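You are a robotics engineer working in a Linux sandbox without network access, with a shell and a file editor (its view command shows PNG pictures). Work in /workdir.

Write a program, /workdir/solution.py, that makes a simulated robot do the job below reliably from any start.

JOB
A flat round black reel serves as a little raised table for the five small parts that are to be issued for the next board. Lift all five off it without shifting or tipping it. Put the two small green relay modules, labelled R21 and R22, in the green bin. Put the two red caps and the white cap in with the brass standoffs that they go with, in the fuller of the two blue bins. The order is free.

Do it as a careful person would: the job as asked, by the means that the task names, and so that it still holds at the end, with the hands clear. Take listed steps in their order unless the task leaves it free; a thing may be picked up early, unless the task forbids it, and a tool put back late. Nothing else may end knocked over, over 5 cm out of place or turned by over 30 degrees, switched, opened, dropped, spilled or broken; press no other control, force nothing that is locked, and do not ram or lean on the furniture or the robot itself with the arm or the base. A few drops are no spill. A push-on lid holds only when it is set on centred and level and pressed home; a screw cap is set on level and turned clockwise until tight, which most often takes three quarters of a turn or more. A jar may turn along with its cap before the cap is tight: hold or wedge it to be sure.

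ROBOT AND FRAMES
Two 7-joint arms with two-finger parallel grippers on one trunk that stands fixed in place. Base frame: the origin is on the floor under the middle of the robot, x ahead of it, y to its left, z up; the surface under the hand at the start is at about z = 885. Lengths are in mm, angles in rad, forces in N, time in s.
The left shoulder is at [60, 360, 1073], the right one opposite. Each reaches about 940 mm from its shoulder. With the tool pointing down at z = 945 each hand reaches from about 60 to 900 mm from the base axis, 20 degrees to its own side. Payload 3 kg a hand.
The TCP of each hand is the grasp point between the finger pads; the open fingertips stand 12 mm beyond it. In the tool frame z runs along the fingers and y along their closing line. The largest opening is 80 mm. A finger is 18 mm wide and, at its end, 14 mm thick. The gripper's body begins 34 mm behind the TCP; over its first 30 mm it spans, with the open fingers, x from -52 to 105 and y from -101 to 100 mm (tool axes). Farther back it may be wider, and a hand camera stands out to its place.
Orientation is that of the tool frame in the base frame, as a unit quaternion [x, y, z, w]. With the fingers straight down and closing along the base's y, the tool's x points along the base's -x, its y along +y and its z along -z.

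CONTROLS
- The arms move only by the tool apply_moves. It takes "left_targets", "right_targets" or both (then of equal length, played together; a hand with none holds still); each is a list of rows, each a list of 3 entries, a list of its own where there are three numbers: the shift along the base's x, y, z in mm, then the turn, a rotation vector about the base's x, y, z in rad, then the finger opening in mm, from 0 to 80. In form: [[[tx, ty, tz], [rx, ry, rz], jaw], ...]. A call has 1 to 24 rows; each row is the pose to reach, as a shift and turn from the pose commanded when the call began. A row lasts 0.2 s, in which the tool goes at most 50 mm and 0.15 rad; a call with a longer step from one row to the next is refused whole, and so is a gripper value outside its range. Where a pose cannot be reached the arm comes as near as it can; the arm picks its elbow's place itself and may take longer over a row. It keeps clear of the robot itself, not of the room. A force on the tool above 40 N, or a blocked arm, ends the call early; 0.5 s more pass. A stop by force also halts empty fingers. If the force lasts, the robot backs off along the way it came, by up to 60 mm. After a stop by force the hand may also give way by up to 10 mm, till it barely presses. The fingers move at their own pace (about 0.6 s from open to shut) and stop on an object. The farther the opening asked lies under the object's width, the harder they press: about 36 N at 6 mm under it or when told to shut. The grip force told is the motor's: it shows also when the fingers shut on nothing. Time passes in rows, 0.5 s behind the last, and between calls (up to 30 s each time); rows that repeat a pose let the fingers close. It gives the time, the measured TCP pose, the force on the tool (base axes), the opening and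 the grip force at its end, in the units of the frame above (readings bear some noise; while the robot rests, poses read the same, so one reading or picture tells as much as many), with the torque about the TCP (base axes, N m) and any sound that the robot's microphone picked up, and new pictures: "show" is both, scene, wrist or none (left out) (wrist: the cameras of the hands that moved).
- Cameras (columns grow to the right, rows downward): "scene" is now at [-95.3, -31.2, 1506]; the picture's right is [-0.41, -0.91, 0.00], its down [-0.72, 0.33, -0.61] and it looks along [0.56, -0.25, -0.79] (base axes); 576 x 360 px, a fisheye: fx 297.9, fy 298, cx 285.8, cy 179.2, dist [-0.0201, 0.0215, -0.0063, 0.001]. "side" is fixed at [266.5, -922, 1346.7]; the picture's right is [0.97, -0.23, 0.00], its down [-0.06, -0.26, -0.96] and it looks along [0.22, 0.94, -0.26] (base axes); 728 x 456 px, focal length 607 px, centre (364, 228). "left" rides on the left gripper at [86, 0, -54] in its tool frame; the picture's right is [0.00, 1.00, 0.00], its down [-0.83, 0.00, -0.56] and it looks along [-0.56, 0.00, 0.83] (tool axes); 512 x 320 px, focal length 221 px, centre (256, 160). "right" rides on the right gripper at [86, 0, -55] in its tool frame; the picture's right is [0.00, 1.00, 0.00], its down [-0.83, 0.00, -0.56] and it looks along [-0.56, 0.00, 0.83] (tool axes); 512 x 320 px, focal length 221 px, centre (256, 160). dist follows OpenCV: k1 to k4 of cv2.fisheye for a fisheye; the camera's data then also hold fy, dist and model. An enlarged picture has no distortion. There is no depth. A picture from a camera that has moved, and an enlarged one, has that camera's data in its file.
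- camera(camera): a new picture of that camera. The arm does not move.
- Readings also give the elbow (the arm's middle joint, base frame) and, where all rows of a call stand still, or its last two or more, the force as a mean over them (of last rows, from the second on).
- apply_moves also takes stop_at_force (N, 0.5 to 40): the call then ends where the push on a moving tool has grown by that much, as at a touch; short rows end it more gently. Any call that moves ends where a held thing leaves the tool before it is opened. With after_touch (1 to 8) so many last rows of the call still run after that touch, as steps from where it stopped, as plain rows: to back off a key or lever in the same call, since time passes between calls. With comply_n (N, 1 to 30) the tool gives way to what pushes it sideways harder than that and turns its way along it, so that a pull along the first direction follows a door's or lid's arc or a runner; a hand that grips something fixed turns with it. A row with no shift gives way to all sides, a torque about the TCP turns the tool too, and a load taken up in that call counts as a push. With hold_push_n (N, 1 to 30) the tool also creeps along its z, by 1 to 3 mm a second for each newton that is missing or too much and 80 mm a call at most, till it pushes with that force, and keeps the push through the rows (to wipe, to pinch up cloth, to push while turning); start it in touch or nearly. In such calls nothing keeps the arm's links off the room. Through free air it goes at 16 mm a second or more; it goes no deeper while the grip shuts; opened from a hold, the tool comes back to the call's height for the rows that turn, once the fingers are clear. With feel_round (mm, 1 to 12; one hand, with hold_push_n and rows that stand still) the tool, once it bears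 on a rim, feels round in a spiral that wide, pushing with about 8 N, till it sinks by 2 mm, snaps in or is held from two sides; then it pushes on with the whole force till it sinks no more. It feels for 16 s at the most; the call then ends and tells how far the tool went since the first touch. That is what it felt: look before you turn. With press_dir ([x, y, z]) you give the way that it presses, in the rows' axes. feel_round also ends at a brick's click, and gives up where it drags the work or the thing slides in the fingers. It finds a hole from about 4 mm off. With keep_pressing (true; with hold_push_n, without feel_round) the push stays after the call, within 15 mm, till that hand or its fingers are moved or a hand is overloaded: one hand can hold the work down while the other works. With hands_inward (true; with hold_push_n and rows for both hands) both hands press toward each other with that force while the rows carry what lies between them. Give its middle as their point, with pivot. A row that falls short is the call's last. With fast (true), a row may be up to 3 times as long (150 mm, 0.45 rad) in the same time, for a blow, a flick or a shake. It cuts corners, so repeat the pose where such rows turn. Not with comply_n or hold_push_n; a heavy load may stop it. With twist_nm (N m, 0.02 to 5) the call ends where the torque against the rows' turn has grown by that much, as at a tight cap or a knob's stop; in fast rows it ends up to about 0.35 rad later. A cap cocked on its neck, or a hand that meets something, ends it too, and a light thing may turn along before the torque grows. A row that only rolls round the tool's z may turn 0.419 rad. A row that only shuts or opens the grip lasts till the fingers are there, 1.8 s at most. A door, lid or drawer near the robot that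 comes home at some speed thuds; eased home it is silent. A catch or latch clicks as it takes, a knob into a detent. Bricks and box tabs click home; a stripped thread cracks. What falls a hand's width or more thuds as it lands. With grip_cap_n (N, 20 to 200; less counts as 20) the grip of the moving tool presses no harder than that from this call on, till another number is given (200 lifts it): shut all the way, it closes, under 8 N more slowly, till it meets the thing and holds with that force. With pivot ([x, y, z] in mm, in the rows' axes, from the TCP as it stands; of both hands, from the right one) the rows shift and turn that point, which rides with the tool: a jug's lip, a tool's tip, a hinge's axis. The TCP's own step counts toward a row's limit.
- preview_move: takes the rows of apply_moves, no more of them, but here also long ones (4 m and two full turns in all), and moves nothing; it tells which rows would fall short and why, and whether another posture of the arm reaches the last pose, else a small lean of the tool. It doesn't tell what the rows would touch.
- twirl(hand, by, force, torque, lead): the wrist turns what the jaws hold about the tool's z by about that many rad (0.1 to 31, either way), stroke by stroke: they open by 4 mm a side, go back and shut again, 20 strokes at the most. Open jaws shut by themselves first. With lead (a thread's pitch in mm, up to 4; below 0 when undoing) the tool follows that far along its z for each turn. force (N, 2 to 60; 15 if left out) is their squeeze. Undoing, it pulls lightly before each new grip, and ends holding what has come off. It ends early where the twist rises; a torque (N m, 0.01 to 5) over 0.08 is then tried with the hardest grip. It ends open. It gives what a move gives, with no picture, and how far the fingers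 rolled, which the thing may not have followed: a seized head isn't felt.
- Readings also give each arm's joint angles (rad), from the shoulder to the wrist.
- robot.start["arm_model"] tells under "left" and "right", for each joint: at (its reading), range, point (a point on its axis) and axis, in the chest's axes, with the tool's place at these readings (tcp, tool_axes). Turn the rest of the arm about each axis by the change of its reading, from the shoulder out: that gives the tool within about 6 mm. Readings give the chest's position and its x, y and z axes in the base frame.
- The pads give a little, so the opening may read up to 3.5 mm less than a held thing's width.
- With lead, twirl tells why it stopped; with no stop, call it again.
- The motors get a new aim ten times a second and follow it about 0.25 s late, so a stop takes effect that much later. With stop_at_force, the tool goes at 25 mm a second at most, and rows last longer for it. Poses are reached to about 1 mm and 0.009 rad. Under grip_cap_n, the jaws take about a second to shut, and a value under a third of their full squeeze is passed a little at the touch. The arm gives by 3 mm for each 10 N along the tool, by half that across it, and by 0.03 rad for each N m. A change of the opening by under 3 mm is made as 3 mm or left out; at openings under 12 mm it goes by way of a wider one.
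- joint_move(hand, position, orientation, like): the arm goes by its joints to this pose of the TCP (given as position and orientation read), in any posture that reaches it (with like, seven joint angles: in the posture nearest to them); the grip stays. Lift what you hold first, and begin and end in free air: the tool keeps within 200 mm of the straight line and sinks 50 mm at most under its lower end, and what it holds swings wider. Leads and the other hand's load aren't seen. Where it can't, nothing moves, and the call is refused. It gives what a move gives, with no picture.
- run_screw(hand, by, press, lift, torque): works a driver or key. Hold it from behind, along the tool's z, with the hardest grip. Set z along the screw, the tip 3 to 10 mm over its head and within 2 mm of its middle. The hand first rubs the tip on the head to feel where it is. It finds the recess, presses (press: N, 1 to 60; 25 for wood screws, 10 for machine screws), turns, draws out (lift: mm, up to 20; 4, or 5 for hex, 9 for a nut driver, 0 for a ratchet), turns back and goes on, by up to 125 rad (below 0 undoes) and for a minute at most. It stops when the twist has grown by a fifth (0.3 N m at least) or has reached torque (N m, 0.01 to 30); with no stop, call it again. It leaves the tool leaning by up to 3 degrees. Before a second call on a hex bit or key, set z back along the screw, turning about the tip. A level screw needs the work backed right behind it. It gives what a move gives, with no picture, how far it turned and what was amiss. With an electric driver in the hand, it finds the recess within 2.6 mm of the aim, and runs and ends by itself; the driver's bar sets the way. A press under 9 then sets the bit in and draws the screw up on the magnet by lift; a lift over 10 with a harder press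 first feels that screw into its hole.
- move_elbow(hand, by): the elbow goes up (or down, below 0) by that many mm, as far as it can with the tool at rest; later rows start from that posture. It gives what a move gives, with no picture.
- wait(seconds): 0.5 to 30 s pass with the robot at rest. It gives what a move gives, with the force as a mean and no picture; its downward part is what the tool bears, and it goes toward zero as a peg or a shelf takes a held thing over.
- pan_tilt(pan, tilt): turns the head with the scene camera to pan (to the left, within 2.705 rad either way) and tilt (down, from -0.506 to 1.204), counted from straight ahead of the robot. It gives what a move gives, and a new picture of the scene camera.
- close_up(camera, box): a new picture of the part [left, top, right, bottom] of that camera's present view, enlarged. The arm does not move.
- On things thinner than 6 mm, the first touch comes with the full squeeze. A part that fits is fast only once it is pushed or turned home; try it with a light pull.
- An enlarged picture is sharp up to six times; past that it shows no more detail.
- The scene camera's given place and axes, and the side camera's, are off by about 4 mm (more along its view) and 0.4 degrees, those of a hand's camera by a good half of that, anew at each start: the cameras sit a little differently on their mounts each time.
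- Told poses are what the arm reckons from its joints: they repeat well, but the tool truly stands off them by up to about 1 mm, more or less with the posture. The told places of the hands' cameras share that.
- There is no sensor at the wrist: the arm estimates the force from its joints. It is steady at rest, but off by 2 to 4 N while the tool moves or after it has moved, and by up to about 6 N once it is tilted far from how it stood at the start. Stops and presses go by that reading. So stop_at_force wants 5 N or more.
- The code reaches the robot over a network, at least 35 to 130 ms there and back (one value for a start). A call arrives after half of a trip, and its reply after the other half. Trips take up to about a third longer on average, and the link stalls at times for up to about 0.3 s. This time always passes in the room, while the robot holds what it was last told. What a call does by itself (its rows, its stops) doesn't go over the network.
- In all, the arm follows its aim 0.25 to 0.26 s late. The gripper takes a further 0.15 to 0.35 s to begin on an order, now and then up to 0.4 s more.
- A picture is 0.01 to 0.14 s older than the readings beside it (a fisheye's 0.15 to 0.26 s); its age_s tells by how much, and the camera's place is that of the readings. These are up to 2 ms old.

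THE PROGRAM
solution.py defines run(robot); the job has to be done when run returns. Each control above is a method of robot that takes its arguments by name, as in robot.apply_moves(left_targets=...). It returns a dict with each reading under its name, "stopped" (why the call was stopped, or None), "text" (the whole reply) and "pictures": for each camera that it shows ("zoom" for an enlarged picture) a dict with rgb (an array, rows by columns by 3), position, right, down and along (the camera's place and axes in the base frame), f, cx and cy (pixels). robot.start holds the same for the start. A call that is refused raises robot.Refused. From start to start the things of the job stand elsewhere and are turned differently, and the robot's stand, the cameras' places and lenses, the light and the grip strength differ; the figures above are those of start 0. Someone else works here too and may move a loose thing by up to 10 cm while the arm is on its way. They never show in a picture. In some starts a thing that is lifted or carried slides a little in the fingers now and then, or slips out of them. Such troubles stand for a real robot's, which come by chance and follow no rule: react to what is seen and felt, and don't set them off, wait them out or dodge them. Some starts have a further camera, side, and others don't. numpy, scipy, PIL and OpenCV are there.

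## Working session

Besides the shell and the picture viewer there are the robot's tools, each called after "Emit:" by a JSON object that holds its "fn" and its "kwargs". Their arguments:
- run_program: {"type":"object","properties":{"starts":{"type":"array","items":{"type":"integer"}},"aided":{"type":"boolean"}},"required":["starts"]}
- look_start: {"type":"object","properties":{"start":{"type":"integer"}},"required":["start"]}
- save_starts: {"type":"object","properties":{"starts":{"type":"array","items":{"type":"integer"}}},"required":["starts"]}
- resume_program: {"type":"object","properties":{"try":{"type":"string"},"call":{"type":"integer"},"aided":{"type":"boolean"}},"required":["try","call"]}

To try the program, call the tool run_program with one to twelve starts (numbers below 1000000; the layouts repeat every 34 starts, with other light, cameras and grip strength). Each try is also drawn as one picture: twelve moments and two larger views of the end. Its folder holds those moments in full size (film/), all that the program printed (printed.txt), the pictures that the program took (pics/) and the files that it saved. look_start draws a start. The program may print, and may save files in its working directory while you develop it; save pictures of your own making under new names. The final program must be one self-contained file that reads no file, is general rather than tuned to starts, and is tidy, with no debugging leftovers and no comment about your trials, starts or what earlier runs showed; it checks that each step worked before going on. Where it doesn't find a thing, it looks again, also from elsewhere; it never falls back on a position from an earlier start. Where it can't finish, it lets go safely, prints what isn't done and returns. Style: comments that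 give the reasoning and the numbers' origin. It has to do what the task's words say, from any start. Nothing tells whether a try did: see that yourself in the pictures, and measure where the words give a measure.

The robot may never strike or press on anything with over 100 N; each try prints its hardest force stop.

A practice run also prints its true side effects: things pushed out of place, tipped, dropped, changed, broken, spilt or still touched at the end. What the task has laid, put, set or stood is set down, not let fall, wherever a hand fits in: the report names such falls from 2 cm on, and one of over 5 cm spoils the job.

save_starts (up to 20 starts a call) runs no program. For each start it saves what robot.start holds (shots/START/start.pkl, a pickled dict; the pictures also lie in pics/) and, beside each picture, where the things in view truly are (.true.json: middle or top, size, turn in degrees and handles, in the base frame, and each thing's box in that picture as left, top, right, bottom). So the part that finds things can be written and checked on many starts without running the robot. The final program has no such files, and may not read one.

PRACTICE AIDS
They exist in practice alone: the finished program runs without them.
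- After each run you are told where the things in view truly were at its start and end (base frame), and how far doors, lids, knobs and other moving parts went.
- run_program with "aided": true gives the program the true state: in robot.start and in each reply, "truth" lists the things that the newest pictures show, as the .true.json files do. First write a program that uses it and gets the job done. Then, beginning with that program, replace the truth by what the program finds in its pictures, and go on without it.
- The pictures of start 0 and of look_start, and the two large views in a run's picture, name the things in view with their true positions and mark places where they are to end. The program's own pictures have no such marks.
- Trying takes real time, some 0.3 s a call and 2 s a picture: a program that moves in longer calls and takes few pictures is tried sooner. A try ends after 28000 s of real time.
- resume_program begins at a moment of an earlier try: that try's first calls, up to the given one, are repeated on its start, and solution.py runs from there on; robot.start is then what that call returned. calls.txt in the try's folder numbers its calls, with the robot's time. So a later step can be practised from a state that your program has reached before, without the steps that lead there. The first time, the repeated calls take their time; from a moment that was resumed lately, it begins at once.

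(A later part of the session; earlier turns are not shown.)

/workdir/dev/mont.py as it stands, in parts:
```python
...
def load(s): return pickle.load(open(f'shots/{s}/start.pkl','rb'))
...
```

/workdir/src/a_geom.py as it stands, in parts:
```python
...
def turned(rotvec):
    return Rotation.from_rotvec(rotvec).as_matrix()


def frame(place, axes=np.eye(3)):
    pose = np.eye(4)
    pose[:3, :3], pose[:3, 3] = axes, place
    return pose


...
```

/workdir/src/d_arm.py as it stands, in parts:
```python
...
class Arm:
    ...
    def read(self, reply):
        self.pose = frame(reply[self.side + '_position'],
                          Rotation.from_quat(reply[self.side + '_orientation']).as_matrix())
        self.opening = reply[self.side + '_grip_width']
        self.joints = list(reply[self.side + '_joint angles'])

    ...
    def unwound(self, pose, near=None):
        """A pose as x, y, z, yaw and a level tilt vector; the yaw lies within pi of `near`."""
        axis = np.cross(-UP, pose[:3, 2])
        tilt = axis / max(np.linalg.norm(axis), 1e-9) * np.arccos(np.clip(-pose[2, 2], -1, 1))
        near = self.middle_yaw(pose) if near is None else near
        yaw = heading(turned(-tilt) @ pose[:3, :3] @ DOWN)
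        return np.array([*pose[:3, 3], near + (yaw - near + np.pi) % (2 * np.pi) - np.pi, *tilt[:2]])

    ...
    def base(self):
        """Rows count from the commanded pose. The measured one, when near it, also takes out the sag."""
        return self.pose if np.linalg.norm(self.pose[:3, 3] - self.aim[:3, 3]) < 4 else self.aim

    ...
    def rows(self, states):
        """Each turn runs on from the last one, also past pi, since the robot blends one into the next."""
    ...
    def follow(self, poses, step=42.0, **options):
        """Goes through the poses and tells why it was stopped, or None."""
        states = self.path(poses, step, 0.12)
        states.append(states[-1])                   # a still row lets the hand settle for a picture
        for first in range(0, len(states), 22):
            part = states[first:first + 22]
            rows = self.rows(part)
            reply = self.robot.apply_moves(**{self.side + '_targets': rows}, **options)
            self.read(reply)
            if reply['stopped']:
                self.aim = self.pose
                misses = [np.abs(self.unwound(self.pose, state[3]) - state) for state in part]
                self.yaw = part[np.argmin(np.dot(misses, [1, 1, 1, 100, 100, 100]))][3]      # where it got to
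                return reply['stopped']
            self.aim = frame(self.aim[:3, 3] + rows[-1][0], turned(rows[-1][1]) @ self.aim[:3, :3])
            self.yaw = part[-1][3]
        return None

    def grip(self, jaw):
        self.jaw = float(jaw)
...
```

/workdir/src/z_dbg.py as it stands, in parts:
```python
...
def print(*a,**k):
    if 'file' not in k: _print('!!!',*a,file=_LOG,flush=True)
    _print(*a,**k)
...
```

```bash
cd /workdir && cat src/b_view.py src/c_find.py
```

```text
# ---------------------------------------------------------------- pictures

def ramp(values, low, high):
    return np.clip((values - low) / (high - low), 0, 1).astype(np.float32)


def sample(image, pixels):
    """The image at these (column, row) places; 0 outside of it."""
    flat = np.asarray(pixels, np.float32).reshape(len(pixels), -1, 2)
    values = cv2.remap(image, flat[..., 0], flat[..., 1], cv2.INTER_LINEAR)
    return values.reshape(np.shape(pixels)[:-1] + image.shape[2:])


class View:
    """A picture with its camera, and a map from 0 to 1 for each colour of interest."""

    def __init__(self, picture, shift=np.zeros(3), covers=()):
        self.picture = picture
        self.axes = np.array([picture['right'], picture['down'], picture['along']], float)
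        self.eye = np.array(picture['position'], float) + shift
        self.focal = np.array([picture['f'], picture.get('fy') or picture['f']], float)
        self.centre = np.array([picture['cx'], picture['cy']]) - 0.5     # told from the first pixel's corner
        self.size = np.array(picture['rgb'].shape[1::-1])
        self.covers = list(covers)                  # convex solids that hide what lies behind them

        # Colour cast and exposure differ, so the bright greys (mostly bench) are scaled to 1.
        rgb = cv2.GaussianBlur(picture['rgb'].astype(np.float32), (0, 0), 0.7)
        top, bottom = rgb.max(2), rgb.min(2)
        grey = bottom > 0.65 * top
        bright = grey & (top >= np.percentile(top[grey] if grey.any() else top, 70))
        self.rgb = rgb / np.maximum(np.median(rgb[bright], axis=0) if bright.any() else 0, 130)
        r, g, b = cv2.split(self.rgb.astype(np.float32))
        # Ratios hold in the shade too; the 0.3 keeps the grain of black things from counting.
        # Orange cords and brass have more green than blue, the red caps have not.
        self.maps = {'green': ramp((g - np.maximum(r, b)) / (g + 0.3), 0.04, 0.34),
                     'blue': ramp((b - np.maximum(r, g)) / (b + 0.3), 0.08, 0.46),
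                     'red': ramp((r - g - 3 * np.maximum(g - b, 0)) / (r + 0.3), 0.12, 0.52),
                     'brass': ramp((np.minimum(r, g) - b) / (r + 0.3), 0.05, 0.2)}
        self.maps['stocked'] = np.maximum(self.maps['blue'], self.maps['brass'])    # a bin with its heap
        self.maps['white'] = ramp(self.rgb.min(2), 0.3, 1.0) * (1 - self.maps['brass'])
        # Against the beige bench a white cap shows only by its hue: about 4 % more blue than red.
        hue = cv2.GaussianBlur((b - r) / ((b + r) / 2 + 0.1), (0, 0), 0.8)
        self.maps['cool'] = ramp(hue, 0.005, 0.05) * ramp(hue, 0.14, 0.09) * ramp(self.rgb.min(2), 0.35, 0.5)
        # On white paper it shows only by its shaded side: a grey that is broader than lettering.
        light = cv2.morphologyEx(self.rgb.min(2), cv2.MORPH_CLOSE, np.ones((5, 5)))
        shade = light / np.maximum(cv2.dilate(light, np.ones((41, 41))), 0.7)
        self.maps['shaded'] = ramp(shade, 0.95, 0.8) * ramp(shade, 0.3, 0.42)
        # Green counts as half dark: it may be a module on the reel as well as the bin beside it.
        self.maps['dark'] = ramp(self.rgb.min(2), 0.85, 0.3) * (1 - 0.6 * self.maps['green'])

    def project(self, points):
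        local = (np.asarray(points, float) - self.eye) @ self.axes.T
        across, depth = local[..., :2], local[..., 2:]
        if self.picture.get('model') != 'fisheye':
            return self.centre + self.focal * across / np.maximum(depth, 1.0)
        radius = np.maximum(np.linalg.norm(across, axis=-1, keepdims=True), 1e-9)
        angle = np.arctan2(radius, depth)
        bent = angle * np.polyval([*self.picture['dist'][::-1], 1], angle ** 2)
        return self.centre + self.focal * across * bent / radius

    def scale(self, point):
        """Pixels to the mm at this point."""
        return self.focal[0] / max(np.linalg.norm(point - self.eye), 1.0)

    def shows(self, pixels, margin=3):
        """Which pixels lie in the picture and behind none of the covers."""
        seen = np.all((pixels >= margin) & (pixels < self.size - margin), axis=-1)
        for cover in self.covers:
            seen &= Hull(self.project(cover)).outside(pixels) > margin
        return seen

    def colour_at(self, colour, points):
        return sample(self.maps[colour], self.project(points))


class Hull:
    """The convex outline of some pixels."""

    def __init__(self, pixels):
        self.order = cv2.convexHull(pixels.astype(np.float32), returnPoints=False).ravel()
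        self.corners = pixels[self.order]
        sides = np.roll(self.corners, -1, 0) - self.corners
        self.lengths = np.maximum(np.linalg.norm(sides, axis=1), 1e-6)
        self.normals = sides[:, ::-1] * [1, -1] / self.lengths[:, None]         # outward

    def outside(self, pixels):
        """About how far each pixel lies outside; below 0 inside."""
        return (pixels @ self.normals.T - np.sum(self.corners * self.normals, 1)).max(-1)


def outline(view, model, pose):
    """Yields the colour edges that the model shows: colour, points on them, outward picture normals."""
    from_above = (view.eye - pose[:3, 3]) @ pose[:3, 2] > 0
    solids = [(colour, carry(pose, points)) for colour, points in model[::1 if from_above else -1]]
    hulls = [Hull(view.project(points)) for _, points in solids]
    spacing = max(3.0, max(hull.lengths.sum() for hull in hulls) / 120)
    for i, ((colour, points), hull) in enumerate(zip(solids, hulls)):
        if colour is None:
            continue
        ends = np.cumsum(hull.lengths)
        along = np.arange(spacing / 2, ends[-1], spacing)
        side = np.searchsorted(ends, along)
        ring = points[hull.order]
        share = ((ends[side] - along) / hull.lengths[side])[:, None]
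        spots = ring[side] * share + np.roll(ring, -1, 0)[side] * (1 - share)
        pixels = view.project(spots)
        seen = np.ones(len(spots), bool)
        for j, (other, _) in enumerate(solids):
            if j != i and (j > i or other == colour):       # hidden, or no change of colour there
                seen &= hulls[j].outside(pixels) > -0.3
        if seen.any():
            yield colour, spots[seen], hull.normals[side[seen]]


def edge_offsets(image, pixels, normals, reach):
    """How far out along each normal the map falls most clearly, and by how much it falls there."""
    steps = np.arange(-np.ceil(reach) - 2.5, np.ceil(reach) + 2.6, 0.5)
    profile = sample(image, pixels[:, None] + normals[:, None] * steps[:, None])
    fall = (profile[:, :-10] + profile[:, 2:-8] - profile[:, 8:-2] - profile[:, 10:]) / 2
    steps = steps[5:-5]
    best = np.argmax(fall * np.exp(-0.5 * (steps / reach) ** 2), axis=1)
    height = fall[np.arange(len(best)), best]
    crest = np.maximum(fall - 0.7 * height[:, None], 0) * (np.abs(steps - steps[best, None]) <= 2.5)
    return crest @ steps / np.maximum(crest.sum(1), 1e-6), height


class Thing:
    """A thing as last seen. Its support is the share of its outline that the pictures bore out."""

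    def __init__(self, kind, pose, model=None, support=0.0):
        self.kind, self.pose, self.model, self.support = kind, pose, model or MODELS[kind], support
        self.place = pose[:3, 3]
        self.solids = [carry(pose, points) for _, points in self.model]
        corners = np.vstack(self.solids)
        self.middle, self.foot = (corners.min(0) + corners.max(0)) / 2, corners[:, 2].min()

    def at(self, pose, support=0.0):
        return Thing(self.kind, pose, self.model, support)


# How far a fit may stray from its first guess: along x, y, z, then about them.
NUDGE = np.array([1, 1, 0.01, 1e-4, 1e-4, 0.01])
UPRIGHT = np.array([30, 30, 0.01, 1e-4, 1e-4, 0.5])
ANY_HEIGHT = np.array([30, 30, 30, 1e-4, 1e-4, 0.5])
ANY_TILT = np.array([30, 30, 0.01, 0.4, 0.4, 0.5])
ANY_WAY = np.array([30, 30, 30, 0.4, 0.4, 0.5])


def fit(views, thing, reach, freedom=UPRIGHT):
    """Pulls a thing's model onto its edges in the views, from up to `reach` away (robust Gauss-Newton)."""
    pose, strayed, stiffness = thing.pose, np.zeros(6), np.diag(freedom ** -2.0)
    # A camera that is 4 mm off along its view shows things up to 2 % too large or small.
    tolerance = max(1.2, 0.017 * np.ptp(thing.model[0][1][:, 0]))
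    for span in [*np.geomspace(max(reach, 2.0), 2.0, 6), None]:
        rows, misses, weights, hits, shown = [], [], [], [], []
        for view in views:
            scale = view.scale(pose[:3, 3])
            for colour, spots, normals in outline(view, thing.model, pose):
                pixels = view.project(spots)
                width = max(3.0, (span or 3.0) * scale)
                miss, height = edge_offsets(view.maps[colour], pixels, normals, width)
                slope = np.stack([np.sum((view.project(spots + axis) - pixels) * normals, 1)
                                  for axis in np.eye(3)], 1)
                rows.append(np.hstack([slope, np.cross(spots - pose[:3, 3], slope)]) / width)
                misses.append(miss / width)
                shown.append(view.shows(pixels))
                weights.append(shown[-1] * ramp(height, 0.1, 0.3))
                hits.append(shown[-1] & (height > 0.15) & (np.abs(miss) < max(1.5, tolerance * scale)))
        if sum(map(np.sum, shown)) < 8:
            return thing.at(pose)
        if span is None:                            # a glimpse of under 40 % can't bear a thing out in full
            shown = np.concatenate(shown)
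            return thing.at(pose, np.concatenate(hits).sum() / max(shown.sum(), 0.4 * len(shown)))
        rows, misses, weights = np.vstack(rows), np.concatenate(misses), np.concatenate(weights)
        step = np.zeros(6)
        for _ in range(5):
            weighted = rows.T * (4 * weights / (1 + ((misses - rows @ step) / 0.3) ** 2))
            step = np.linalg.solve(weighted @ rows + stiffness, weighted @ misses - stiffness @ strayed)
        strayed += step
        pose = frame(pose[:3, 3] + step[:3], turned(step[3:]) @ pose[:3, :3])


def misfit(view, thing, reach=8.0):
    """The mean distance from a thing's outline to its edges; an edge that is missing counts as `reach`."""
    scale, misses = view.scale(thing.place), [reach]
    for colour, spots, normals in outline(view, thing.model, thing.pose):
        pixels = view.project(spots)
        miss, height = edge_offsets(view.maps[colour], pixels, normals, reach * scale)
        misses.extend(np.where(height > 0.15, np.abs(miss) / scale, reach)[view.shows(pixels)])
    return np.mean(misses)


def finger_shift(picture, tool, opening):
    """Where a hand camera truly sits against its told place, in tool axes; None if not seen.

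    The dark pads meet the light fingers in a V, which shows the same against any background.
    """
    view = View(picture)
    light = view.rgb.mean(2).astype(np.float32)
    share = np.linspace(0.2, 0.85, 10)[:, None]
    spots, normals = [], []
    for side, arm in itertools.product((-1, 1), ([0, 0, 14.0], [-17.0, 0, 0])):
        line = carry(tool, [10.9, side * (opening / 2 + 8.3), -5.45] + share * arm)
        way = np.diff(view.project(line[[0, -1]]), axis=0)[0]
        normal = way[::-1] * [1, -1] / np.linalg.norm(way)
        spots.append(line)
        normals.append(np.tile(normal * np.sign(normal[0] * side), (len(line), 1)))
    spots, normals = np.vstack(spots), np.vstack(normals)

    def contrast(shifts):
        pixels = view.project(spots - (shifts @ tool[:3, :3].T)[:, None])
        rise = sample(light, pixels + 1.2 * normals) - sample(light, pixels - 1.2 * normals)
        return np.prod(np.maximum(rise.reshape(len(shifts), 4, -1).mean(2), 0), 1) ** 0.25

    shift = np.zeros(3)
    for span, step in ((11, 0.8), (1.0, 0.125)):        # the mount is off by some mm, most along the view
        ticks = np.arange(-span, span + 0.01, step)
        shifts = shift + box(ticks, ticks, ticks)
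        scores = contrast(shifts)
        shift = shifts[scores.argmax()]
    return shift if scores.max() > 0.06 else None


# ---------------------------------------------------------------- finding things

def patches(views, colour, middle, extent, shape, limit, least=0.2):
    """Where a level patch has this colour in all the views, unlike its surroundings: (pose, contrast).

    The search covers `extent` to each side of `middle`, at that height. The patch's shape is a
    rectangle of half sides a and b, grown by a radius.
    """
    a, b, radius = shape
    step = np.clip((b + radius) / 8, 1.5, 4)
    band = 3 * step
    ticks = np.arange(-extent - a - radius - 2 * band, extent + a + radius + 2 * band, step)
    points = middle + np.dstack([*np.meshgrid(ticks, ticks, indexing='ij'), np.zeros((len(ticks),) * 2)])
    chart = np.min([view.colour_at(colour, points) for view in views], 0)
    half = int((np.hypot(a, b) + radius + 2 * band) / step) + 1
    x, y = step * np.mgrid[-half:half + 1, -half:half + 1]
    yaws = np.arange(0, np.pi, np.pi / 18) if a else np.zeros(1)
    scores = []
    for c, s in zip(np.cos(yaws), np.sin(yaws)):
        out = np.hypot(np.maximum(abs(c * x + s * y) - a, 0), np.maximum(abs(c * y - s * x) - b, 0)) - radius
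        inside, around = out <= 0, (out > band) & (out <= 2 * band)
        scores.append(cv2.filter2D(chart, -1, inside / inside.sum() - around / around.sum()))
    score, turn = np.max(scores, 0), np.argmax(scores, 0)
    score[np.abs(points - middle).max(2) > extent] = 0
    poses = []
    while len(poses) < limit and score.max() > least:
        at = np.unravel_index(score.argmax(), score.shape)
        poses.append((level(*points[at], yaws[turn[at]]), score[at]))
        score[np.linalg.norm(points - points[at], axis=2) < 1.6 * (b + radius)] = 0
    return poses


# Colour, patch, the patch's height over the thing's origin and that origin's over the bench.
# The blue bins stand on a plinth 28 mm high. The reel's height is measured again from close by.
FIXTURES = {'reel': ('dark', (0, 0, 84), 0, REEL_HEIGHT),
            'green bin': ('green', (70, 42, 8), 30, 0),
            'blue bin': ('stocked', (70, 42, 8), 35, 28)}


def best_fit(views, guesses, reach, freedom):
    """Fits each guess, and the best two again from nearer."""
    rough = sorted((fit(views, guess, reach, freedom) for guess in guesses), key=lambda t: -t.support)
    return max((fit(views, thing, reach / 3, freedom) for thing in rough[:2]), key=lambda t: t.support)


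def distinct(rated, gap):
    """Of (merit, thing) pairs, the things that have no better one within `gap`; the best first."""
    kept = []
    for _, thing in sorted(rated, key=by_merit):
        if all(np.linalg.norm(thing.middle - other.middle) > gap for other in kept):
            kept.append(thing)
    return kept


def find_fixtures(views, kind, middle, extent):
    """The reel or the bins near `middle`, likeliest first. With two views their height is measured."""
    colour, shape, above, height = FIXTURES[kind]
    middle, rated = np.array([*middle[:2], BENCH + height + above]), []
    freedom = ANY_HEIGHT if len(views) > 1 else UPRIGHT
    for seed, contrast in patches(views[:1], colour, middle, extent, shape, 3 + int(extent / 60)):
        both_ways = [best_fit(views, [Thing(kind, seed @ level(0, 0, -above, turn))], 25, freedom)
                     for turn in (0, np.pi)]
        thing = min(both_ways, key=lambda way: misfit(views[0], way))       # front and back differ by 5 to 10 mm
        if thing.support > 0.5:                     # green boards have a bin's size, but not its plain colour
            rated.append((thing.support * contrast, thing))
    return distinct(rated, 90)


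def find_modules(views, floor, extent, ground):
    """Yields (merit, module). They are known by the blue relay, or else by the plain green back."""
    model = [(None if colour == ground else colour, points) for colour, points in MODULE]
    turns = [level(0, 0, 0, yaw) for yaw in np.arange(12) * np.pi / 6]
    # From straight above, the relay's label leaves only a thin blue ring: a faint patch will do.
    for seed, _ in patches(views[:1], 'blue', floor + 13 * UP, extent + 15, (0, 0, 9), 4, 0.06):
        flat = [Thing('module', seed @ turn @ frame([*-RELAY[:2], -13]), model) for turn in turns]
        part = best_fit(views, flat, 9, UPRIGHT)
        yield part.support + 0.1, part              # flat on the floor is likeliest, and measured best
        if part.support < 0.7:
            on_edge = [part.at(seed @ turn @ frame([0, 0, 16], ON_EDGE) @ frame(-RELAY * [1, 1, 0.5]))
                       for turn in turns]
            part = best_fit(views, flat + on_edge, 12, ANY_WAY)
            yield part.support, part
    if ground != 'green':
        for seed, _ in patches(views[:1], 'green', floor + 19 * UP, extent, (34, 20, 5), 4, 0.35):
            back = best_fit(views, [Thing('module', seed @ frame([0, 0, 0], UPSIDE_DOWN), model)], 12, ANY_WAY)
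            # A bare rectangle is weaker evidence, and the same both ways round: it rests on its high side.
            part = min((back.at(back.pose @ turn, back.support) for turn in turns[::6]),
                       key=lambda way: abs(way.foot - floor[2]))
            yield part.support - 0.25, part


def find_caps(views, kind, floor, extent, ground):
    """Yields (merit, cap), standing or lying. Lettering and glints are told from it by their dark gaps."""
    # White on the bench has a soft outline; there it has to stand out as a clean patch instead.
    faint = (kind, ground) == ('white cap', 'bench')
    colour, least, allowance = ('cool', 0.62, 0.25) if faint else (kind.split()[0], 0.2, 0.0)
    core = np.vstack([drum(6, (3, 9)), drum(3, (6,)), drum(2, (14,), corners=8)])

    def merit(cap):
        gaps = np.mean([view.colour_at(colour, carry(cap.pose, core)) < 0.2 for view in views])
        return cap.support - 2.5 * gaps + allowance

    for seed, contrast in patches(views[:1] if ground else views, colour, floor + 9 * UP, extent, (0, 0, 8), 8, least):
        guess = Thing(kind, raised(seed, -9), cap_model(colour))
        if ground == 'blue':                        # in a bin's shade only its lit side may show
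            yield min(contrast + 0.05, 0.6), guess
        part = fit(views, guess, 5)
        yield merit(part) + 0.1, part
        if merit(part) < 0.75:
            lying = [part.at(seed @ level(0, 0, 0, yaw) @ frame([0, 8, 0], ON_EDGE))
                     for yaw in np.arange(8) * np.pi / 4]
            part = best_fit(views, [part, *lying], 6, ANY_WAY if len(views) > 1 else ANY_TILT)
            yield merit(part), part
    if kind == 'white cap' and len(views) > 2:      # seen from all round, it needs no outline to be placed
        for seed, contrast in patches(views, 'shaded', floor + 3 * UP, extent, (0, 0, 7), 4):
            yield contrast, Thing(kind, raised(seed, -3), cap_model(None))


def find_parts(views, kind, floor, extent, ground=None, least=0.5):
    """The parts of a kind that rest on a level floor, within `extent` of that point on it."""
    if kind == 'module':
        rated = find_modules(views, floor, extent, ground)
    else:
        rated = find_caps(views, kind, floor, extent, ground)
    resting = [(merit, part) for merit, part in rated if merit > least and -7 < part.foot - floor[2] < 25]
    return distinct(resting, 25 if kind == 'module' else 14)


def brass_share(view, container):
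    """The share of a bin's floor that brass covers."""
    floor = box(np.arange(-70, 71, 2), np.arange(-42, 43, 2), (15,))
    return view.colour_at('brass', carry(container.pose, floor)).mean()
```

```bash
cd /workdir && python3 - <<'E'
import pickle
f=open('runs/027_start129/replies.pkl','rb'); R=[]
while True:
    try: R.append(pickle.load(f))
    except EOFError: break
for i,(n,kw,d) in enumerate(R):
    if d and n in('apply_moves','joint_move') and (i>100 or i<3) and i<160:
        print(i,n,d['right_position'],d['right_joint angles'],d['right_elbow'],d['stopped'] and d['stopped'][:40])
for i in (148,149,150,151,152,153,154): print(i,R[i][0],R[i][2]['text'][:1200].replace('\n',' | '),'\n')
print([ (j['range']) for j in R[0][2]['arm_model']['right']['joints']] if 'joints' in R[0][2]['arm_model']['right'] else R[0][2]['arm_model']['right'])
E
```

```text
2 apply_moves [486.3, -233.9, 1263.4] [0.098, -0.349, 0.152, 1.943, 0.052, 1.546, 0.241] [27.2, -351.2, 1398.0] None
102 apply_moves [357.4, -93.0, 1092.3] [1.229, -0.531, -0.431, 2.494, -0.284, 1.141, -1.641] [60.8, -461.0, 1383.9] None
105 apply_moves [325.7, -41.2, 1038.9] [1.396, -0.412, -0.501, 2.536, -0.234, 0.988, -2.075] [89.1, -426.0, 1392.2] None
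106 apply_moves [326.0, -40.7, 1011.2] [1.396, -0.365, -0.517, 2.574, -0.227, 0.904, -2.086] [92.1, -412.0, 1393.9] None
108 apply_moves [325.6, -40.9, 979.6] [1.401, -0.304, -0.534, 2.615, -0.213, 0.803, -2.108] [97.2, -393.0, 1396.1] None
110 apply_moves [325.6, -41.0, 979.6] [1.401, -0.304, -0.534, 2.615, -0.215, 0.805, -2.108] [97.2, -393.0, 1396.1] None
111 apply_moves [324.7, -40.5, 999.4] [1.426, -0.351, -0.548, 2.592, -0.237, 0.869, -2.086] [96.2, -407.9, 1394.1] None
113 apply_moves [887.5, -139.1, 998.4] [0.604, 1.005, -0.595, 0.972, 0.412, 0.85, -2.902] [335.9, -225.9, 1184.8] None
114 apply_moves [887.4, -139.0, 998.8] [0.604, 1.007, -0.597, 0.969, 0.407, 0.853, -2.899] [335.9, -225.9, 1184.1] None
116 apply_moves [887.4, -139.2, 994.5] [0.604, 1.011, -0.595, 0.974, 0.408, 0.843, -2.894] [336.1, -225.1, 1183.0] None
117 apply_moves [888.3, -139.6, 953.8] [0.595, 1.051, -0.564, 0.998, 0.403, 0.773, -2.89] [341.1, -222.9, 1168.9] stopped in row 13 (right hand): the forc
118 apply_moves [887.4, -139.5, 953.6] [0.599, 1.045, -0.564, 1.009, 0.403, 0.77, -2.89] [340.0, -222.9, 1171.0] None
119 apply_moves [887.1, -139.4, 968.3] [0.597, 1.028, -0.565, 1.002, 0.394, 0.792, -2.887] [337.9, -224.0, 1176.1] None
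120 apply_moves [887.8, -139.9, 1008.2] [0.585, 0.991, -0.565, 0.958, 0.368, 0.866, -2.88] [336.9, -230.0, 1188.0] None
122 apply_moves [805.8, -108.7, 1063.8] [0.824, 0.689, -0.653, 1.351, 0.295, 0.857, -2.836] [268.1, -209.1, 1274.9] None
125 apply_moves [315.2, -61.2, 1073.6] [1.667, -0.515, -0.529, 2.52, -0.766, 1.321, -1.021] [109.9, -448.9, 1383.1] None
127 apply_moves [359.3, -92.2, 1092.1] [1.667, -0.691, -0.791, 2.464, -0.55, 1.258, -1.33] [133.0, -510.0, 1354.1] None
130 apply_moves [340.2, -623.1, 1243.3] [0.541, -0.953, -0.771, 2.107, -0.611, 1.773, -0.23] [-101.8, -524.0, 1304.0] None
131 apply_moves [340.7, -647.6, 1249.0] [0.522, -0.894, -0.801, 2.047, -0.616, 1.772, -0.187] [-92.7, -516.0, 1316.1] None
133 apply_moves [310.6, -251.7, 1098.0] [1.346, -1.257, -0.682, 2.721, -0.637, 1.59, -1.377] [48.0, -644.9, 1231.1] None
134 apply_moves [300.6, -100.6, 1040.1] [1.897, -1.011, -0.956, 2.646, -0.792, 1.339, -1.918] [202.1, -568.2, 1281.1] None
135 apply_moves [300.1, -101.4, 1010.8] [1.888, -0.988, -1.018, 2.695, -0.843, 1.257, -1.911] [201.9, -565.9, 1283.0] None
137 apply_moves [299.9, -100.5, 978.8] [1.908, -0.951, -1.103, 2.731, -0.908, 1.173, -1.892] [207.1, -558.1, 1286.9] None
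139 apply_moves [299.6, -100.1, 978.7] [1.913, -0.946, -1.101, 2.726, -0.902, 1.178, -1.89] [208.1, -555.9, 1287.9] None
140 apply_moves [299.7, -100.3, 999.4] [1.902, -0.983, -1.051, 2.707, -0.869, 1.23, -1.899] [206.0, -563.9, 1283.0] None
142 apply_moves [850.2, -129.7, 987.0] [2.855, -1.41, -1.581, 0.946, -1.531, 1.421, -2.752] [383.0, -369.1, 1122.9] None
144 apply_moves [849.9, -130.2, 982.3] [2.859, -1.415, -1.585, 0.939, -1.527, 1.422, -2.758] [383.1, -368.1, 1121.1] None
145 apply_moves [850.9, -129.9, 952.9] [2.848, -1.447, -1.611, 0.96, -1.539, 1.379, -2.745] [383.9, -372.0, 1109.0] stopped in row 10 (right hand): the forc
146 apply_moves [851.0, -129.5, 951.9] [2.848, -1.449, -1.611, 0.962, -1.539, 1.379, -2.745] [383.9, -371.9, 1108.0] None
147 apply_moves [850.7, -129.7, 966.7] [2.854, -1.429, -1.602, 0.949, -1.529, 1.398, -2.752] [384.2, -369.9, 1114.8] None
148 apply_moves [850.5, -130.9, 990.4] [2.862, -1.4, -1.59, 0.93, -1.513, 1.426, -2.754] [382.1, -365.9, 1125.0] None
149 apply_moves [850.7, -134.4, 1004.4] [2.857, -1.412, -1.527, 0.93, -1.564, 1.464, -2.751] [382.0, -368.1, 1127.1] None
151 apply_moves [504.3, -485.1, 1150.8] [1.398, -1.33, -1.002, 2.147, -1.059, 1.806, -0.538] [78.0, -664.1, 1192.0] None
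152 apply_moves [339.3, -651.1, 1218.8] [0.876, -1.283, -0.833, 2.075, -0.897, 2.016, 0.087] [-76.9, -620.0, 1215.9] None
154 apply_moves [438.6, -103.7, 1041.8] [2.183, -0.468, -1.559, 2.084, -0.14, 1.468, 0.773] [208.9, -427.9, 1355.0] None
156 apply_moves [339.5, -651.4, 1219.0] [0.866, -1.271, -0.836, 2.077, -0.892, 2.007, 0.077] [-77.9, -617.4, 1219.0] None
158 apply_moves [439.1, -104.0, 1041.8] [2.19, -0.429, -1.573, 2.08, -0.113, 1.468, 0.745] [204.0, -419.1, 1359.9] None
148 apply_moves clock: 263.9 | left_position: [339.6, 647.9, 1249.9] | left_orientation: [0.0, 1.0, 0.0, 0.0] | left_force: [-2.5, -0.8, 0.1] | left_wrist_torque: [0.04, -0.38, 0.07] | left_grip_width: 80.0 | left_grasp_force: 0.0 | left_joint angles: [-0.216, -0.546, -0.428, 2.091, -0.216, 1.557, -0.585] | left_elbow: [-44.9, 371.8, 1382.0] | right_position: [850.5, -130.9, 990.4] | right_orientation: [0.983, 0.135, 0.123, -0.018] | right_force: [-0.3, -0.4, 0.4] | right_wrist_torque: [0.03, -0.13, -0.13] | right_grip_width: 23.8 | right_grasp_force: 0.1 | right_joint angles: [2.862, -1.4, -1.59, 0.93, -1.513, 1.426, -2.754] | right_elbow: [382.1, -365.9, 1125.0] | right hand out of reach, approached as far as the arm can: row 2 (row 2: joint 1 at its end (1 is at the shoulder); short by 17.0 mm and 0.0 rad) | right joints allow a turn about the tool's z of: [4.712, -0.873] | chest position: [0.1, -0.0, 1072.9] | chest axes: [[1.0, 0.0, 0.0], [0.0, 1.0, 0.0], [0.0, 0.0, 1.0]] | head pan, tilt: [0.0, 0.798] 

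149 apply_moves clock: 264.9 | left_position: [339.8, 647.9, 1249.9] | left_orientation: [0.0, 1.0, 0.0, 0.0] | left_force: [-1.5, 0.6, -0.6] | left_wrist_torque: [-0.08, -0.32, 0.03] | left_grip_width: 80.0 | left_grasp_force: 0.0 | left_joint angles: [-0.216, -0.546, -0.428, 2.091, -0.216, 1.557, -0.585] | left_elbow: [-44.9, 371.8, 1382.0] | right_position: [850.7, -134.4, 1004.4] | right_orientation: [0.983, 0.13, 0.126, -0.018] | right_force: [-0.3, 0.2, -0.9] | right_wrist_torque: [-0.02, -0.21, -0.07] | right_grip_width: 23.8 | right_grasp_force: 0.0 | right_joint angles: [2.857, -1.412, -1.527, 0.93, -1.564, 1.464, -2.751] | right_elbow: [382.0, -368.1, 1127.1] | right hand out of reach, approached as far as the arm can: row 2 (row 2: joint 1 at its end (1 is at the shoulder); short by 14.0 mm and 0.0 rad) | right joints allow a turn about the tool's z of: [4.712, -0.873] | chest position: [0.2, -0.0, 1072.9] | chest axes: [[1.0, 0.0, -0.0001], [0.0, 1.0, 0.0], [0.0001, 0.0, 1.0]] | head pan, tilt: [0.0, 0.798] 

150 preview_move every row is in reach 

151 apply_moves clock: 270.0 | left_position: [340.1, 648.2, 1249.8] | left_orientation: [0.0, 1.0, 0.0, 0.0] | left_force: [1.3, -2.2, -0.5] | left_wrist_torque: [0.22, -0.09, 0.0] | left_grip_width: 80.0 | left_grasp_force: 0.0 | left_joint angles: [-0.216, -0.546, -0.428, 2.091, -0.216, 1.557, -0.585] | left_elbow: [-44.9, 371.8, 1382.0] | right_position: [504.3, -485.1, 1150.8] | right_orientation: [-0.519, 0.854, -0.011, 0.038] | right_force: [1.2, 0.6, -0.7] | right_wrist_torque: [-0.08, 0.14, -0.13] | right_grip_width: 79.8 | right_grasp_force: 0.0 | right_joint angles: [1.398, -1.33, -1.002, 2.147, -1.059, 1.806, -0.538] | right_elbow: [78.0, -664.1, 1192.0] | right joints allow a turn about the tool's z of: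 [3.142, -3.142] | chest position: [0.3, 0.1, 1072.9] | chest axes: [[1.0, 0.0, -0.0002], [0.0, 1.0, -0.0001], [0.0002, 0.0001, 1.0]] | head pan, tilt: [0.0, 0.798] 

152 apply_moves clock: 272.9 | left_position: [340.0, 647.9, 1249.9] | left_orientation: [0.0, 1.0, 0.0, 0.0] | left_force: [1.9, -0.2, -0.1] | left_mean force: [1.65, -0.77, -0.46] | left_wrist_torque: [-0.08, 0.06, 0.07] | left_grip_width: 80.0 | left_grasp_force: 0.1 | left_joint angles: [-0.216, -0.546, -0.428, 2.091, -0.216, 1.557, -0.585] | left_elbow: [-44.9, 371.8, 1382.0] | right_position: [339.3, -651.1, 1218.8] | right_orientation: [0.003, 1.0, 0.002, -0.003] | right_force: [-0.1, 0.9, -0.2] | right_mean force: [-0.27, 0.51, 0.08] | right_wrist_torque: [0.07, 0.15, -0.05] | right_grip_width: 79.8 | right_grasp_force: 0.1 | right_joint angles: [0.876, -1.283, -0.833, 2.075, -0.897, 2.016, 0.087] | right_elbow: [-76.9, -620.0, 1215.9] | right joints allow a turn about the tool's z of: [2.618, -4.014] | chest position: [0.1, -0.0, 1072.9] | chest axes: [[1.0, -0.0001, 0.0], [0.0001, 1.0, 0.0], [0.0, 0.0, 1.0]] | head pan, tilt: [0.0, 0.798] 

153 preview_move every row is in reach 

154 apply_moves clock: 277.0 | left_position: [339.7, 648.3, 1249.9] | left_orientation: [0.0, 1.0, 0.0, 0.0] | left_force: [-1.2, 1.5, 1.0] | left_mean force: [-0.71, 0.06, 0.03] | left_wrist_torque: [-0.28, -0.29, 0.09] | left_grip_width: 80.0 | left_grasp_force: 0.2 | left_joint angles: [-0.216, -0.546, -0.428, 2.091, -0.216, 1.557, -0.585] | left_elbow: [-44.9, 371.8, 1382.0] | right_position: [438.6, -103.7, 1041.8] | right_orientation: [0.004, 0.969, 0.002, -0.249] | right_force: [-0.9, -0.5, -1.8] | right_mean force: [-0.23, 0.52, -1.25] | right_wrist_torque: [0.07, -0.01, 0.0] | right_grip_width: 79.8 | right_grasp_force: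 0.0 | right_joint angles: [2.183, -0.468, -1.559, 2.084, -0.14, 1.468, 0.773] | right_elbow: [208.9, -427.9, 1355.0] | right joints allow a turn about the tool's z of: [1.571, -5.061] | chest position: [0.1, 0.1, 1072.9] | chest axes: [[1.0, 0.0001, 0.0], [-0.0001, 1.0, 0.0], [0.0, 0.0, 1.0]] | head pan, tilt: [0.0, 0.798] 

{'at': [0.09756, -0.34959, 0.15237, 1.94185, 0.05166, 1.54671, 0.23981], 'range': [[-2.86234, 2.86234], [-1.72788, 1.72788], [-2.86234, 2.86234], [0.10472, 3.03687], [-2.86234, 2.86234], [-0.57596, 3.12414], [-3.64774, 2.07694]], 'point': [[60.0, -360.0, 0.0], [60.0, -360.0, 0.0], [-47.7, -370.5, 296.9], [27.3, -350.6, 324.8], [401.2, -254.9, 397.5], [401.2, -254.9, 397.5], [486.6, -234.0, 290.4]], 'axis': [[0.0, 0.0, 1.0], [-0.0975, 0.9952, 0.0], [-0.3409, -0.0334, 0.9395], [-0.2382, 0.9698, -0.052], [0.9711, 0.2372, -0.0251], [-0.2373, 0.9714, -0.0003], [-0.0009, -0.0005, -1.0]], 'slides': [False, False, False, False, False, False, False], 'tcp': [486.5, -234.1, 190.4], 'tool_axes': [[-1.0, 0.0002, 0.0009], [0.0002, 1.0, -0.0005], [-0.0009, -0.0005, -1.0]]}
```

```bash
cd /workdir && python3 - <<'E'
import re
p='src/d_arm.py'; s=open(p).read()
old=s[s.index("            self.read(reply)\n            if reply['stopped']:"):s.index("        return None\n\n    def grip")]
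new='''            self.read(reply)
            self.aim = frame(self.aim[:3, 3] + rows[-1][0], turned(rows[-1][1]) @ self.aim[:3, :3])
            self.yaw = part[-1][3]
            short = 'out of reach' in reply['text'] and self.base() is self.aim
            if reply['stopped'] or short:           # either way, later rows count from where it got to
                self.aim = self.pose
                misses = [np.abs(self.unwound(self.pose, state[3]) - state) for state in part]
                self.yaw = part[np.argmin(np.dot(misses, [1, 1, 1, 100, 100, 100]))][3]
                return reply['stopped']
'''
print(old)
E
grep -l "out of reach" runs/02*/replies.pkl | head -30; python3 - <<'E'
import pickle,glob,numpy as np,re
from scipy.spatial.transform import Rotation as Ro
# how far does the measured pose lie from commanded at the end of calls, and which texts appear
import collections
C=collections.Counter()
for d in sorted(glob.glob('/workdir/runs/02[237]*')):
    f=open(d+'/replies.pkl','rb'); R=[]
    while True:
        try: R.append(pickle.load(f))
        except EOFError: break
    prev={}
    for i,(n,kw,r) in enumerate(R):
        if not r or 'left_position' not in r: continue
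        if n=='apply_moves':
            h='left' if 'left_targets' in kw else 'right'
            row=kw[h+'_targets'][-1]
            e=np.array(r[h+'_position'])-(prev[h]+row[0])
            lines=[l for l in r['text'].split('\n') if not re.match(r'(clock|left_|right_|chest|head pan|(left|right) joints allow)',l)]
            for l in lines: C[re.sub(r'[-\d.]+','#',l)[:110]]+=1
            if not r['stopped'] and np.linalg.norm(e)>3.5: print(d[-14:],i,np.round(e,1),len(kw[h+'_targets']),lines[:1])
        for h in ('left','right'): prev[h]=np.array(r[h+'_position'])
for k,v in C.most_common(): print(v,k)
E
```

```text
            self.read(reply)
            if reply['stopped']:
                self.aim = self.pose
                misses = [np.abs(self.unwound(self.pose, state[3]) - state) for state in part]
                self.yaw = part[np.argmin(np.dot(misses, [1, 1, 1, 100, 100, 100]))][3]      # where it got to
                return reply['stopped']
            self.aim = frame(self.aim[:3, 3] + rows[-1][0], turned(rows[-1][1]) @ self.aim[:3, :3])
            self.yaw = part[-1][3]

runs/023_start103/replies.pkl
runs/027_start129/replies.pkl
runs/027_start133/replies.pkl
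s/023_start103 147 [ 0.4 -0.4 -6.3] 3 ['right hand out of reach, approached as far as the arm can: row 2 (row 2: joint 1 at its end (1 is at the shoulder); short by 6.0 mm and 0.0 rad)']
s/023_start103 149 [  35.1   -4.4 -103.3] 5 ['right hand out of reach, approached as far as the arm can: row 1 (row 1: joint 1 at its end (1 is at the shoulder); short by 20.0 mm and 0.0 rad)']
s/027_start128 67 [0.5 1.  5.7] 17 []
s/027_start128 69 [-0.3 -1.3 -5.4] 4 []
s/027_start129 148 [ -0.2  -1.2 -16.3] 3 ['right hand out of reach, approached as far as the arm can: row 2 (row 2: joint 1 at its end (1 is at the shoulder); short by 17.0 mm and 0.0 rad)']
s/027_start129 149 [  0.6  -2.5 -13.5] 3 ['right hand out of reach, approached as far as the arm can: row 2 (row 2: joint 1 at its end (1 is at the shoulder); short by 14.0 mm and 0.0 rad)']
s/027_start133 147 [ 16.5   3.9 -92.9] 5 ['right hand out of reach, approached as far as the arm can: row 1 (row 1: joint 1 at its end (1 is at the shoulder); short by 5.0 mm and 0.0 rad)']
72 stopped in row # (right hand): the force on the tool changed by as much as was asked; the commanded pose now l
5 right hand out of reach, approached as far as the arm can: row # (row #: joint # at its end (# is at the shoul
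3 stopped in row # (left hand): the force on the tool changed by as much as was asked; the commanded pose now li
1 stopped in row # (left hand): the held thing left the tool; the commanded pose is now the measured one
1 heard: thud
1 stopped in row # (right hand): the held thing left the tool; the commanded pose is now the measured one
```

```bash
cd /workdir && python3 - <<'E'
import pickle,numpy as np
def load(d):
    f=open('runs/'+d+'/replies.pkl','rb'); R=[]
    while True:
        try: R.append(pickle.load(f))
        except EOFError: return R
R=load('027_start128')
for i in range(63,73):
    n,kw,r=R[i]
    if n=='apply_moves':
        h='left' if 'left_targets' in kw else 'right'
        print(i,h,np.round(kw[h+'_targets'][-1][0],1),np.round(kw[h+'_targets'][-1][1],2),len(kw[h+'_targets']),r[h+'_position'],r[h+'_force'],r[h+'_joint angles'])
    else: print(i,n)
R=load('027_start133')
for i in range(125,len(R)):
    n,kw,r=R[i]
    if n in('apply_moves','joint_move'):
        h=kw.get('hand') or ('left' if 'left_targets' in kw else 'right')
        print(i,n,h,r[h+'_position'],r[h+'_joint angles'])
    else: print(i,n, r['text'][:100] if n=='preview_move' else '')
E
python3 - <<'E'
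import pickle,glob,numpy as np
# posture at park, over many runs
for d in sorted(glob.glob('/workdir/runs/02[237]*')):
    f=open(d+'/replies.pkl','rb'); R=[]
    while True:
        try: R.append(pickle.load(f))
        except EOFError: break
    m=0; parks=[]; nj=0
    for n,kw,r in R:
        if r and n in('apply_moves','joint_move'):
            h=kw.get('hand') or ('left' if 'left_targets' in kw else 'right')
            j=r[h+'_joint angles']; m=max(m,abs(j[0])); nj+=n=='joint_move'
            if abs(abs(r[h+'_position'][1])-648)<5 and r[h+'_position'][2]>1240: parks.append(f"{h[0]}{'J' if n[0]=='j' else ''}({j[0]:.1f},{j[2]:.1f})")
    print(d[-12:],f'max j1 {m:.2f}',nj,' '.join(parks))
E
```

```text
63 camera
64 right [-1.6  0.1 -4.4] [0. 0. 0.] 2 [394.5, 306.5, 970.1] [-0.5, 0.7, 0.9] [0.778, 0.792, 0.492, 1.232, -0.363, 1.206, 0.686]
65 right [ -0.6  -0.1 -65.5] [-0.   -0.01 -0.  ] 18 [394.6, 307.1, 941.2] [-0.3, -0.3, 0.0] [0.761, 0.829, 0.513, 1.255, -0.401, 1.157, 0.705]
66 right [11.8  7.5  6. ] [ 0. -0. -0.] 4 [405.4, 314.5, 946.8] [-1.4, 0.2, -0.5] [0.784, 0.867, 0.499, 1.168, -0.407, 1.201, 0.696]
67 right [-11.5  -8.1 -42.2] [0. 0. 0.] 17 [394.4, 307.4, 910.3] [-1.3, -0.3, 9.2] [0.768, 0.852, 0.49, 1.3, -0.421, 1.073, 0.728]
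68 right [0. 0. 0.] [0. 0. 0.] 2 [394.5, 307.3, 910.3] [0.4, 0.5, 1.6] [0.768, 0.85, 0.49, 1.302, -0.421, 1.072, 0.728]
69 right [-0.4  0.8 20.3] [ 0.01 -0.01 -0.01] 4 [393.8, 306.8, 925.2] [-0.4, -0.9, -1.3] [0.766, 0.827, 0.494, 1.3, -0.41, 1.093, 0.731]
70 right [ 0.  0. 40.] [-0.  0.  0.] 3 [393.6, 306.6, 965.0] [-0.2, 0.5, -0.1] [0.764, 0.784, 0.504, 1.271, -0.387, 1.162, 0.719]
71 preview_move
72 right [-26.3   9.3  75. ] [-0.55 -0.08  1.86] 22 [367.9, 316.1, 1039.9] [-0.4, 0.5, -1.8] [0.932, 0.806, 0.565, 1.061, -0.827, 1.534, -1.0]
125 camera 
126 preview_move every row is in reach
127 apply_moves right [340.5, -624.9, 1242.9] [0.309, -0.796, -0.695, 2.126, -0.476, 1.665, -0.38]
128 apply_moves right [340.7, -648.4, 1249.8] [0.307, -0.745, -0.733, 2.063, -0.476, 1.674, -0.33]
129 preview_move every row is in reach
130 apply_moves right [317.3, -309.3, 1108.4] [1.049, -1.07, -0.625, 2.634, -0.454, 1.655, -1.541]
131 apply_moves right [307.8, -149.3, 1041.7] [1.66, -0.862, -0.908, 2.602, -0.475, 1.393, -2.236]
132 apply_moves right [307.9, -148.5, 1012.9] [1.676, -0.838, -0.969, 2.646, -0.513, 1.316, -2.236]
133 camera 
134 apply_moves right [298.8, -150.1, 982.6] [1.672, -0.812, -1.011, 2.712, -0.543, 1.229, -2.232]
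135 camera 
136 apply_moves right [298.8, -150.1, 982.7] [1.672, -0.812, -1.011, 2.712, -0.543, 1.229, -2.232]
137 apply_moves right [298.7, -150.7, 1001.3] [1.67, -0.843, -0.972, 2.684, -0.529, 1.297, -2.217]
138 preview_move every row is in reach
139 apply_moves right [850.7, -169.5, 987.4] [2.859, -1.18, -1.99, 0.949, -1.075, 1.297, -2.812]
140 camera 
141 apply_moves right [850.4, -168.3, 982.1] [2.861, -1.185, -1.993, 0.955, -1.079, 1.29, -2.798]
142 apply_moves right [849.7, -167.6, 956.1] [2.843, -1.21, -2.004, 0.995, -1.101, 1.244, -2.779]
143 apply_moves right [849.7, -167.5, 956.2] [2.843, -1.21, -2.004, 0.995, -1.101, 1.244, -2.779]
144 apply_moves right [849.9, -167.8, 972.0] [2.848, -1.194, -1.991, 0.979, -1.093, 1.269, -2.786]
145 apply_moves right [850.3, -167.5, 1011.8] [2.859, -1.215, -1.866, 0.904, -1.178, 1.381, -2.8]
146 preview_move right hand would fall short: row 1 (row 1: joint 1 at its end (1 is at the shoulder); short by 5.0 m
147 apply_moves right [849.3, -168.0, 1035.3] [2.859, -1.323, -1.592, 0.857, -1.445, 1.529, -2.787]
148 joint_move right [339.9, -647.5, 1249.8] [-0.15, -0.564, -0.471, 2.091, -0.248, 1.564, -0.557]
149 preview_move every row is in reach
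150 apply_moves right [646.5, -339.3, 1128.4] [0.543, -0.056, -0.511, 2.051, 0.028, 0.888, -2.201]
151 apply_moves right [806.9, -177.3, 1063.2] [0.485, 0.525, -0.304, 1.503, 0.213, 0.745, -3.25]
152 camera 
153 preview_move every row is in reach
154 apply_moves right [322.6, -100.5, 1074.4] [0.997, -0.489, 0.009, 2.571, -0.515, 1.237, -1.101]
155 camera 
156 apply_moves right [360.0, -139.8, 1093.8] [1.019, -0.604, -0.323, 2.562, -0.255, 1.166, -1.477]
157 camera 
158 preview_move every row is in reach
159 apply_moves right [339.7, -648.7, 1250.4] [0.087, -0.644, -0.625, 2.08, -0.353, 1.602, -0.447]
160 apply_moves right [340.9, -648.1, 1249.3] [0.089, -0.639, -0.623, 2.079, -0.354, 1.606, -0.447]
/022_start13 max j1 1.15 0 l(-0.1,-0.5) r(-0.1,-0.5) r(0.1,-0.6)
/022_start14 max j1 1.02 0 l(-0.1,-0.5) r(-0.2,-0.4) r(-0.2,-0.4)
/022_start19 max j1 1.29 0 l(0.1,-0.6) r(-0.1,-0.5) r(0.3,-0.7)
/022_start23 max j1 0.85 0 l(-0.1,-0.5) r(-0.1,-0.5) r(-0.3,-0.4)
/022_start32 max j1 1.09 0 l(-0.2,-0.5) r(-0.2,-0.4) r(-0.5,-0.2) l(-0.5,-0.2) r(-0.1,-0.5)
s/022_start7 max j1 2.52 2 l(-0.2,-0.4) r(-0.0,-0.6) r(-2.5,2.3) rJ(0.2,-0.7) r(-2.5,2.3) rJ(0.2,-0.7) r(0.3,-0.7)
023_start102 max j1 1.48 0 l(0.2,-0.7) r(-0.2,-0.4) r(0.3,-0.7)
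023_start103 max j1 2.86 1 l(-0.1,-0.5) r(-0.4,-0.3) r(-0.6,-0.1) rJ(-0.3,-0.3) r(-0.6,-0.2)
023_start104 max j1 2.86 1 l(-0.1,-0.5) r(-0.1,-0.5) r(1.1,-2.4) rJ(0.0,-0.6)
023_start105 max j1 1.48 0 l(0.0,-0.6) r(-0.1,-0.5) r(0.3,-0.7)
023_start106 max j1 2.86 2 l(0.0,-0.6) r(-0.2,-0.4) r(-2.5,2.3) rJ(-0.1,-0.5) r(1.1,-2.4) rJ(-0.1,-0.5) r(-0.0,-0.6)
023_start107 max j1 1.71 0 l(-0.1,-0.5) r(-0.1,-0.5) r(-0.4,-0.3) r(-0.4,-0.3)
023_start110 max j1 1.43 0 l(0.2,-0.7) r(-0.1,-0.5) r(0.2,-0.7)
023_start111 max j1 1.26 0 l(0.0,-0.6) r(-0.2,-0.4) r(0.2,-0.7)
023_start112 max j1 1.48 0 l(-0.0,-0.6) r(-0.1,-0.5) r(0.2,-0.7) r(0.2,-0.7)
023_start114 max j1 1.49 0 l(0.1,-0.6) r(-0.2,-0.5) r(0.3,-0.7)
027_start117 max j1 1.48 0 l(-0.0,-0.6) r(-0.3,-0.4) r(-0.7,-0.1) r(0.3,-0.7)
027_start118 max j1 0.93 0 l(0.1,-0.6) r(-0.2,-0.4) r(-0.2,-0.5)
027_start119 max j1 1.50 0 l(0.1,-0.6) r(-0.1,-0.5) r(0.3,-0.7)
027_start120 max j1 1.52 0 l(-0.0,-0.5) r(-0.2,-0.4) r(0.1,-0.6)
027_start122 max j1 2.82 1 l(-0.1,-0.5) r(-0.1,-0.5) r(1.4,-2.5) r(1.4,-2.5) rJ(-0.1,-0.5)
027_start126 max j1 1.19 0 l(0.2,-0.7) r(-0.2,-0.4) r(0.1,-0.6)
027_start127 max j1 1.30 0 l(0.0,-0.6) r(-0.2,-0.5) r(-0.6,-0.1) l(0.1,-0.6) r(-0.3,-0.4)
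027_start128 max j1 0.96 0 l(-0.1,-0.5) r(-0.2,-0.5) r(-0.3,-0.4)
027_start129 max j1 2.86 0 l(-0.2,-0.4) r(-0.1,-0.5) r(0.5,-0.8)
027_start130 max j1 2.86 2 l(0.2,-0.7) r(-0.0,-0.6) r(0.1,-0.6) r(1.4,-2.5) r(1.4,-2.5) rJ(0.0,-0.6) r(1.2,-2.4) rJ(0.0,-0.6)
027_start132 max j1 1.16 0 l(-0.1,-0.5) r(-0.1,-0.5) r(0.0,-0.6)
027_start133 max j1 2.86 1 l(-0.1,-0.5) r(-0.2,-0.5) r(0.3,-0.7) rJ(-0.1,-0.5) r(0.1,-0.6) r(0.1,-0.6)
```

```bash
cd /workdir && python3 - <<'E'
import pickle,numpy as np
def load(d):
    f=open('runs/'+d+'/replies.pkl','rb'); R=[]
    while True:
        try: R.append(pickle.load(f))
        except EOFError: return R
R=load('027_start129')
rows=R[142][1]['right_targets']
open('solution.py','w').write(f'''
def show(t,r): print(t,r['clock'],r['right_position'],r['right_orientation'],r['right_joint angles'],r['right_elbow'],r['right_grip_width'],r['stopped'],[l for l in r['text'].split('\\n') if 'elbow' in l and not l.startswith(('left_','right_'))])
def run(robot):
    show('start',robot.start)
    show('elbow',robot.move_elbow(hand='right',by=300))
    show('elbow',robot.move_elbow(hand='right',by=300))
    show('carry',robot.apply_moves(right_targets={rows!r}))
    show('elbow',robot.move_elbow(hand='right',by=300))
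''')
E
sed -n 138,143p runs/027_start129/calls.txt | cut -c1-150
```

```text
138 247.7 s camera
139 249.2 s apply_moves
140 250.5 s apply_moves
141 251.8 s preview_move
142 256.9 s apply_moves
143 256.9 s camera
```

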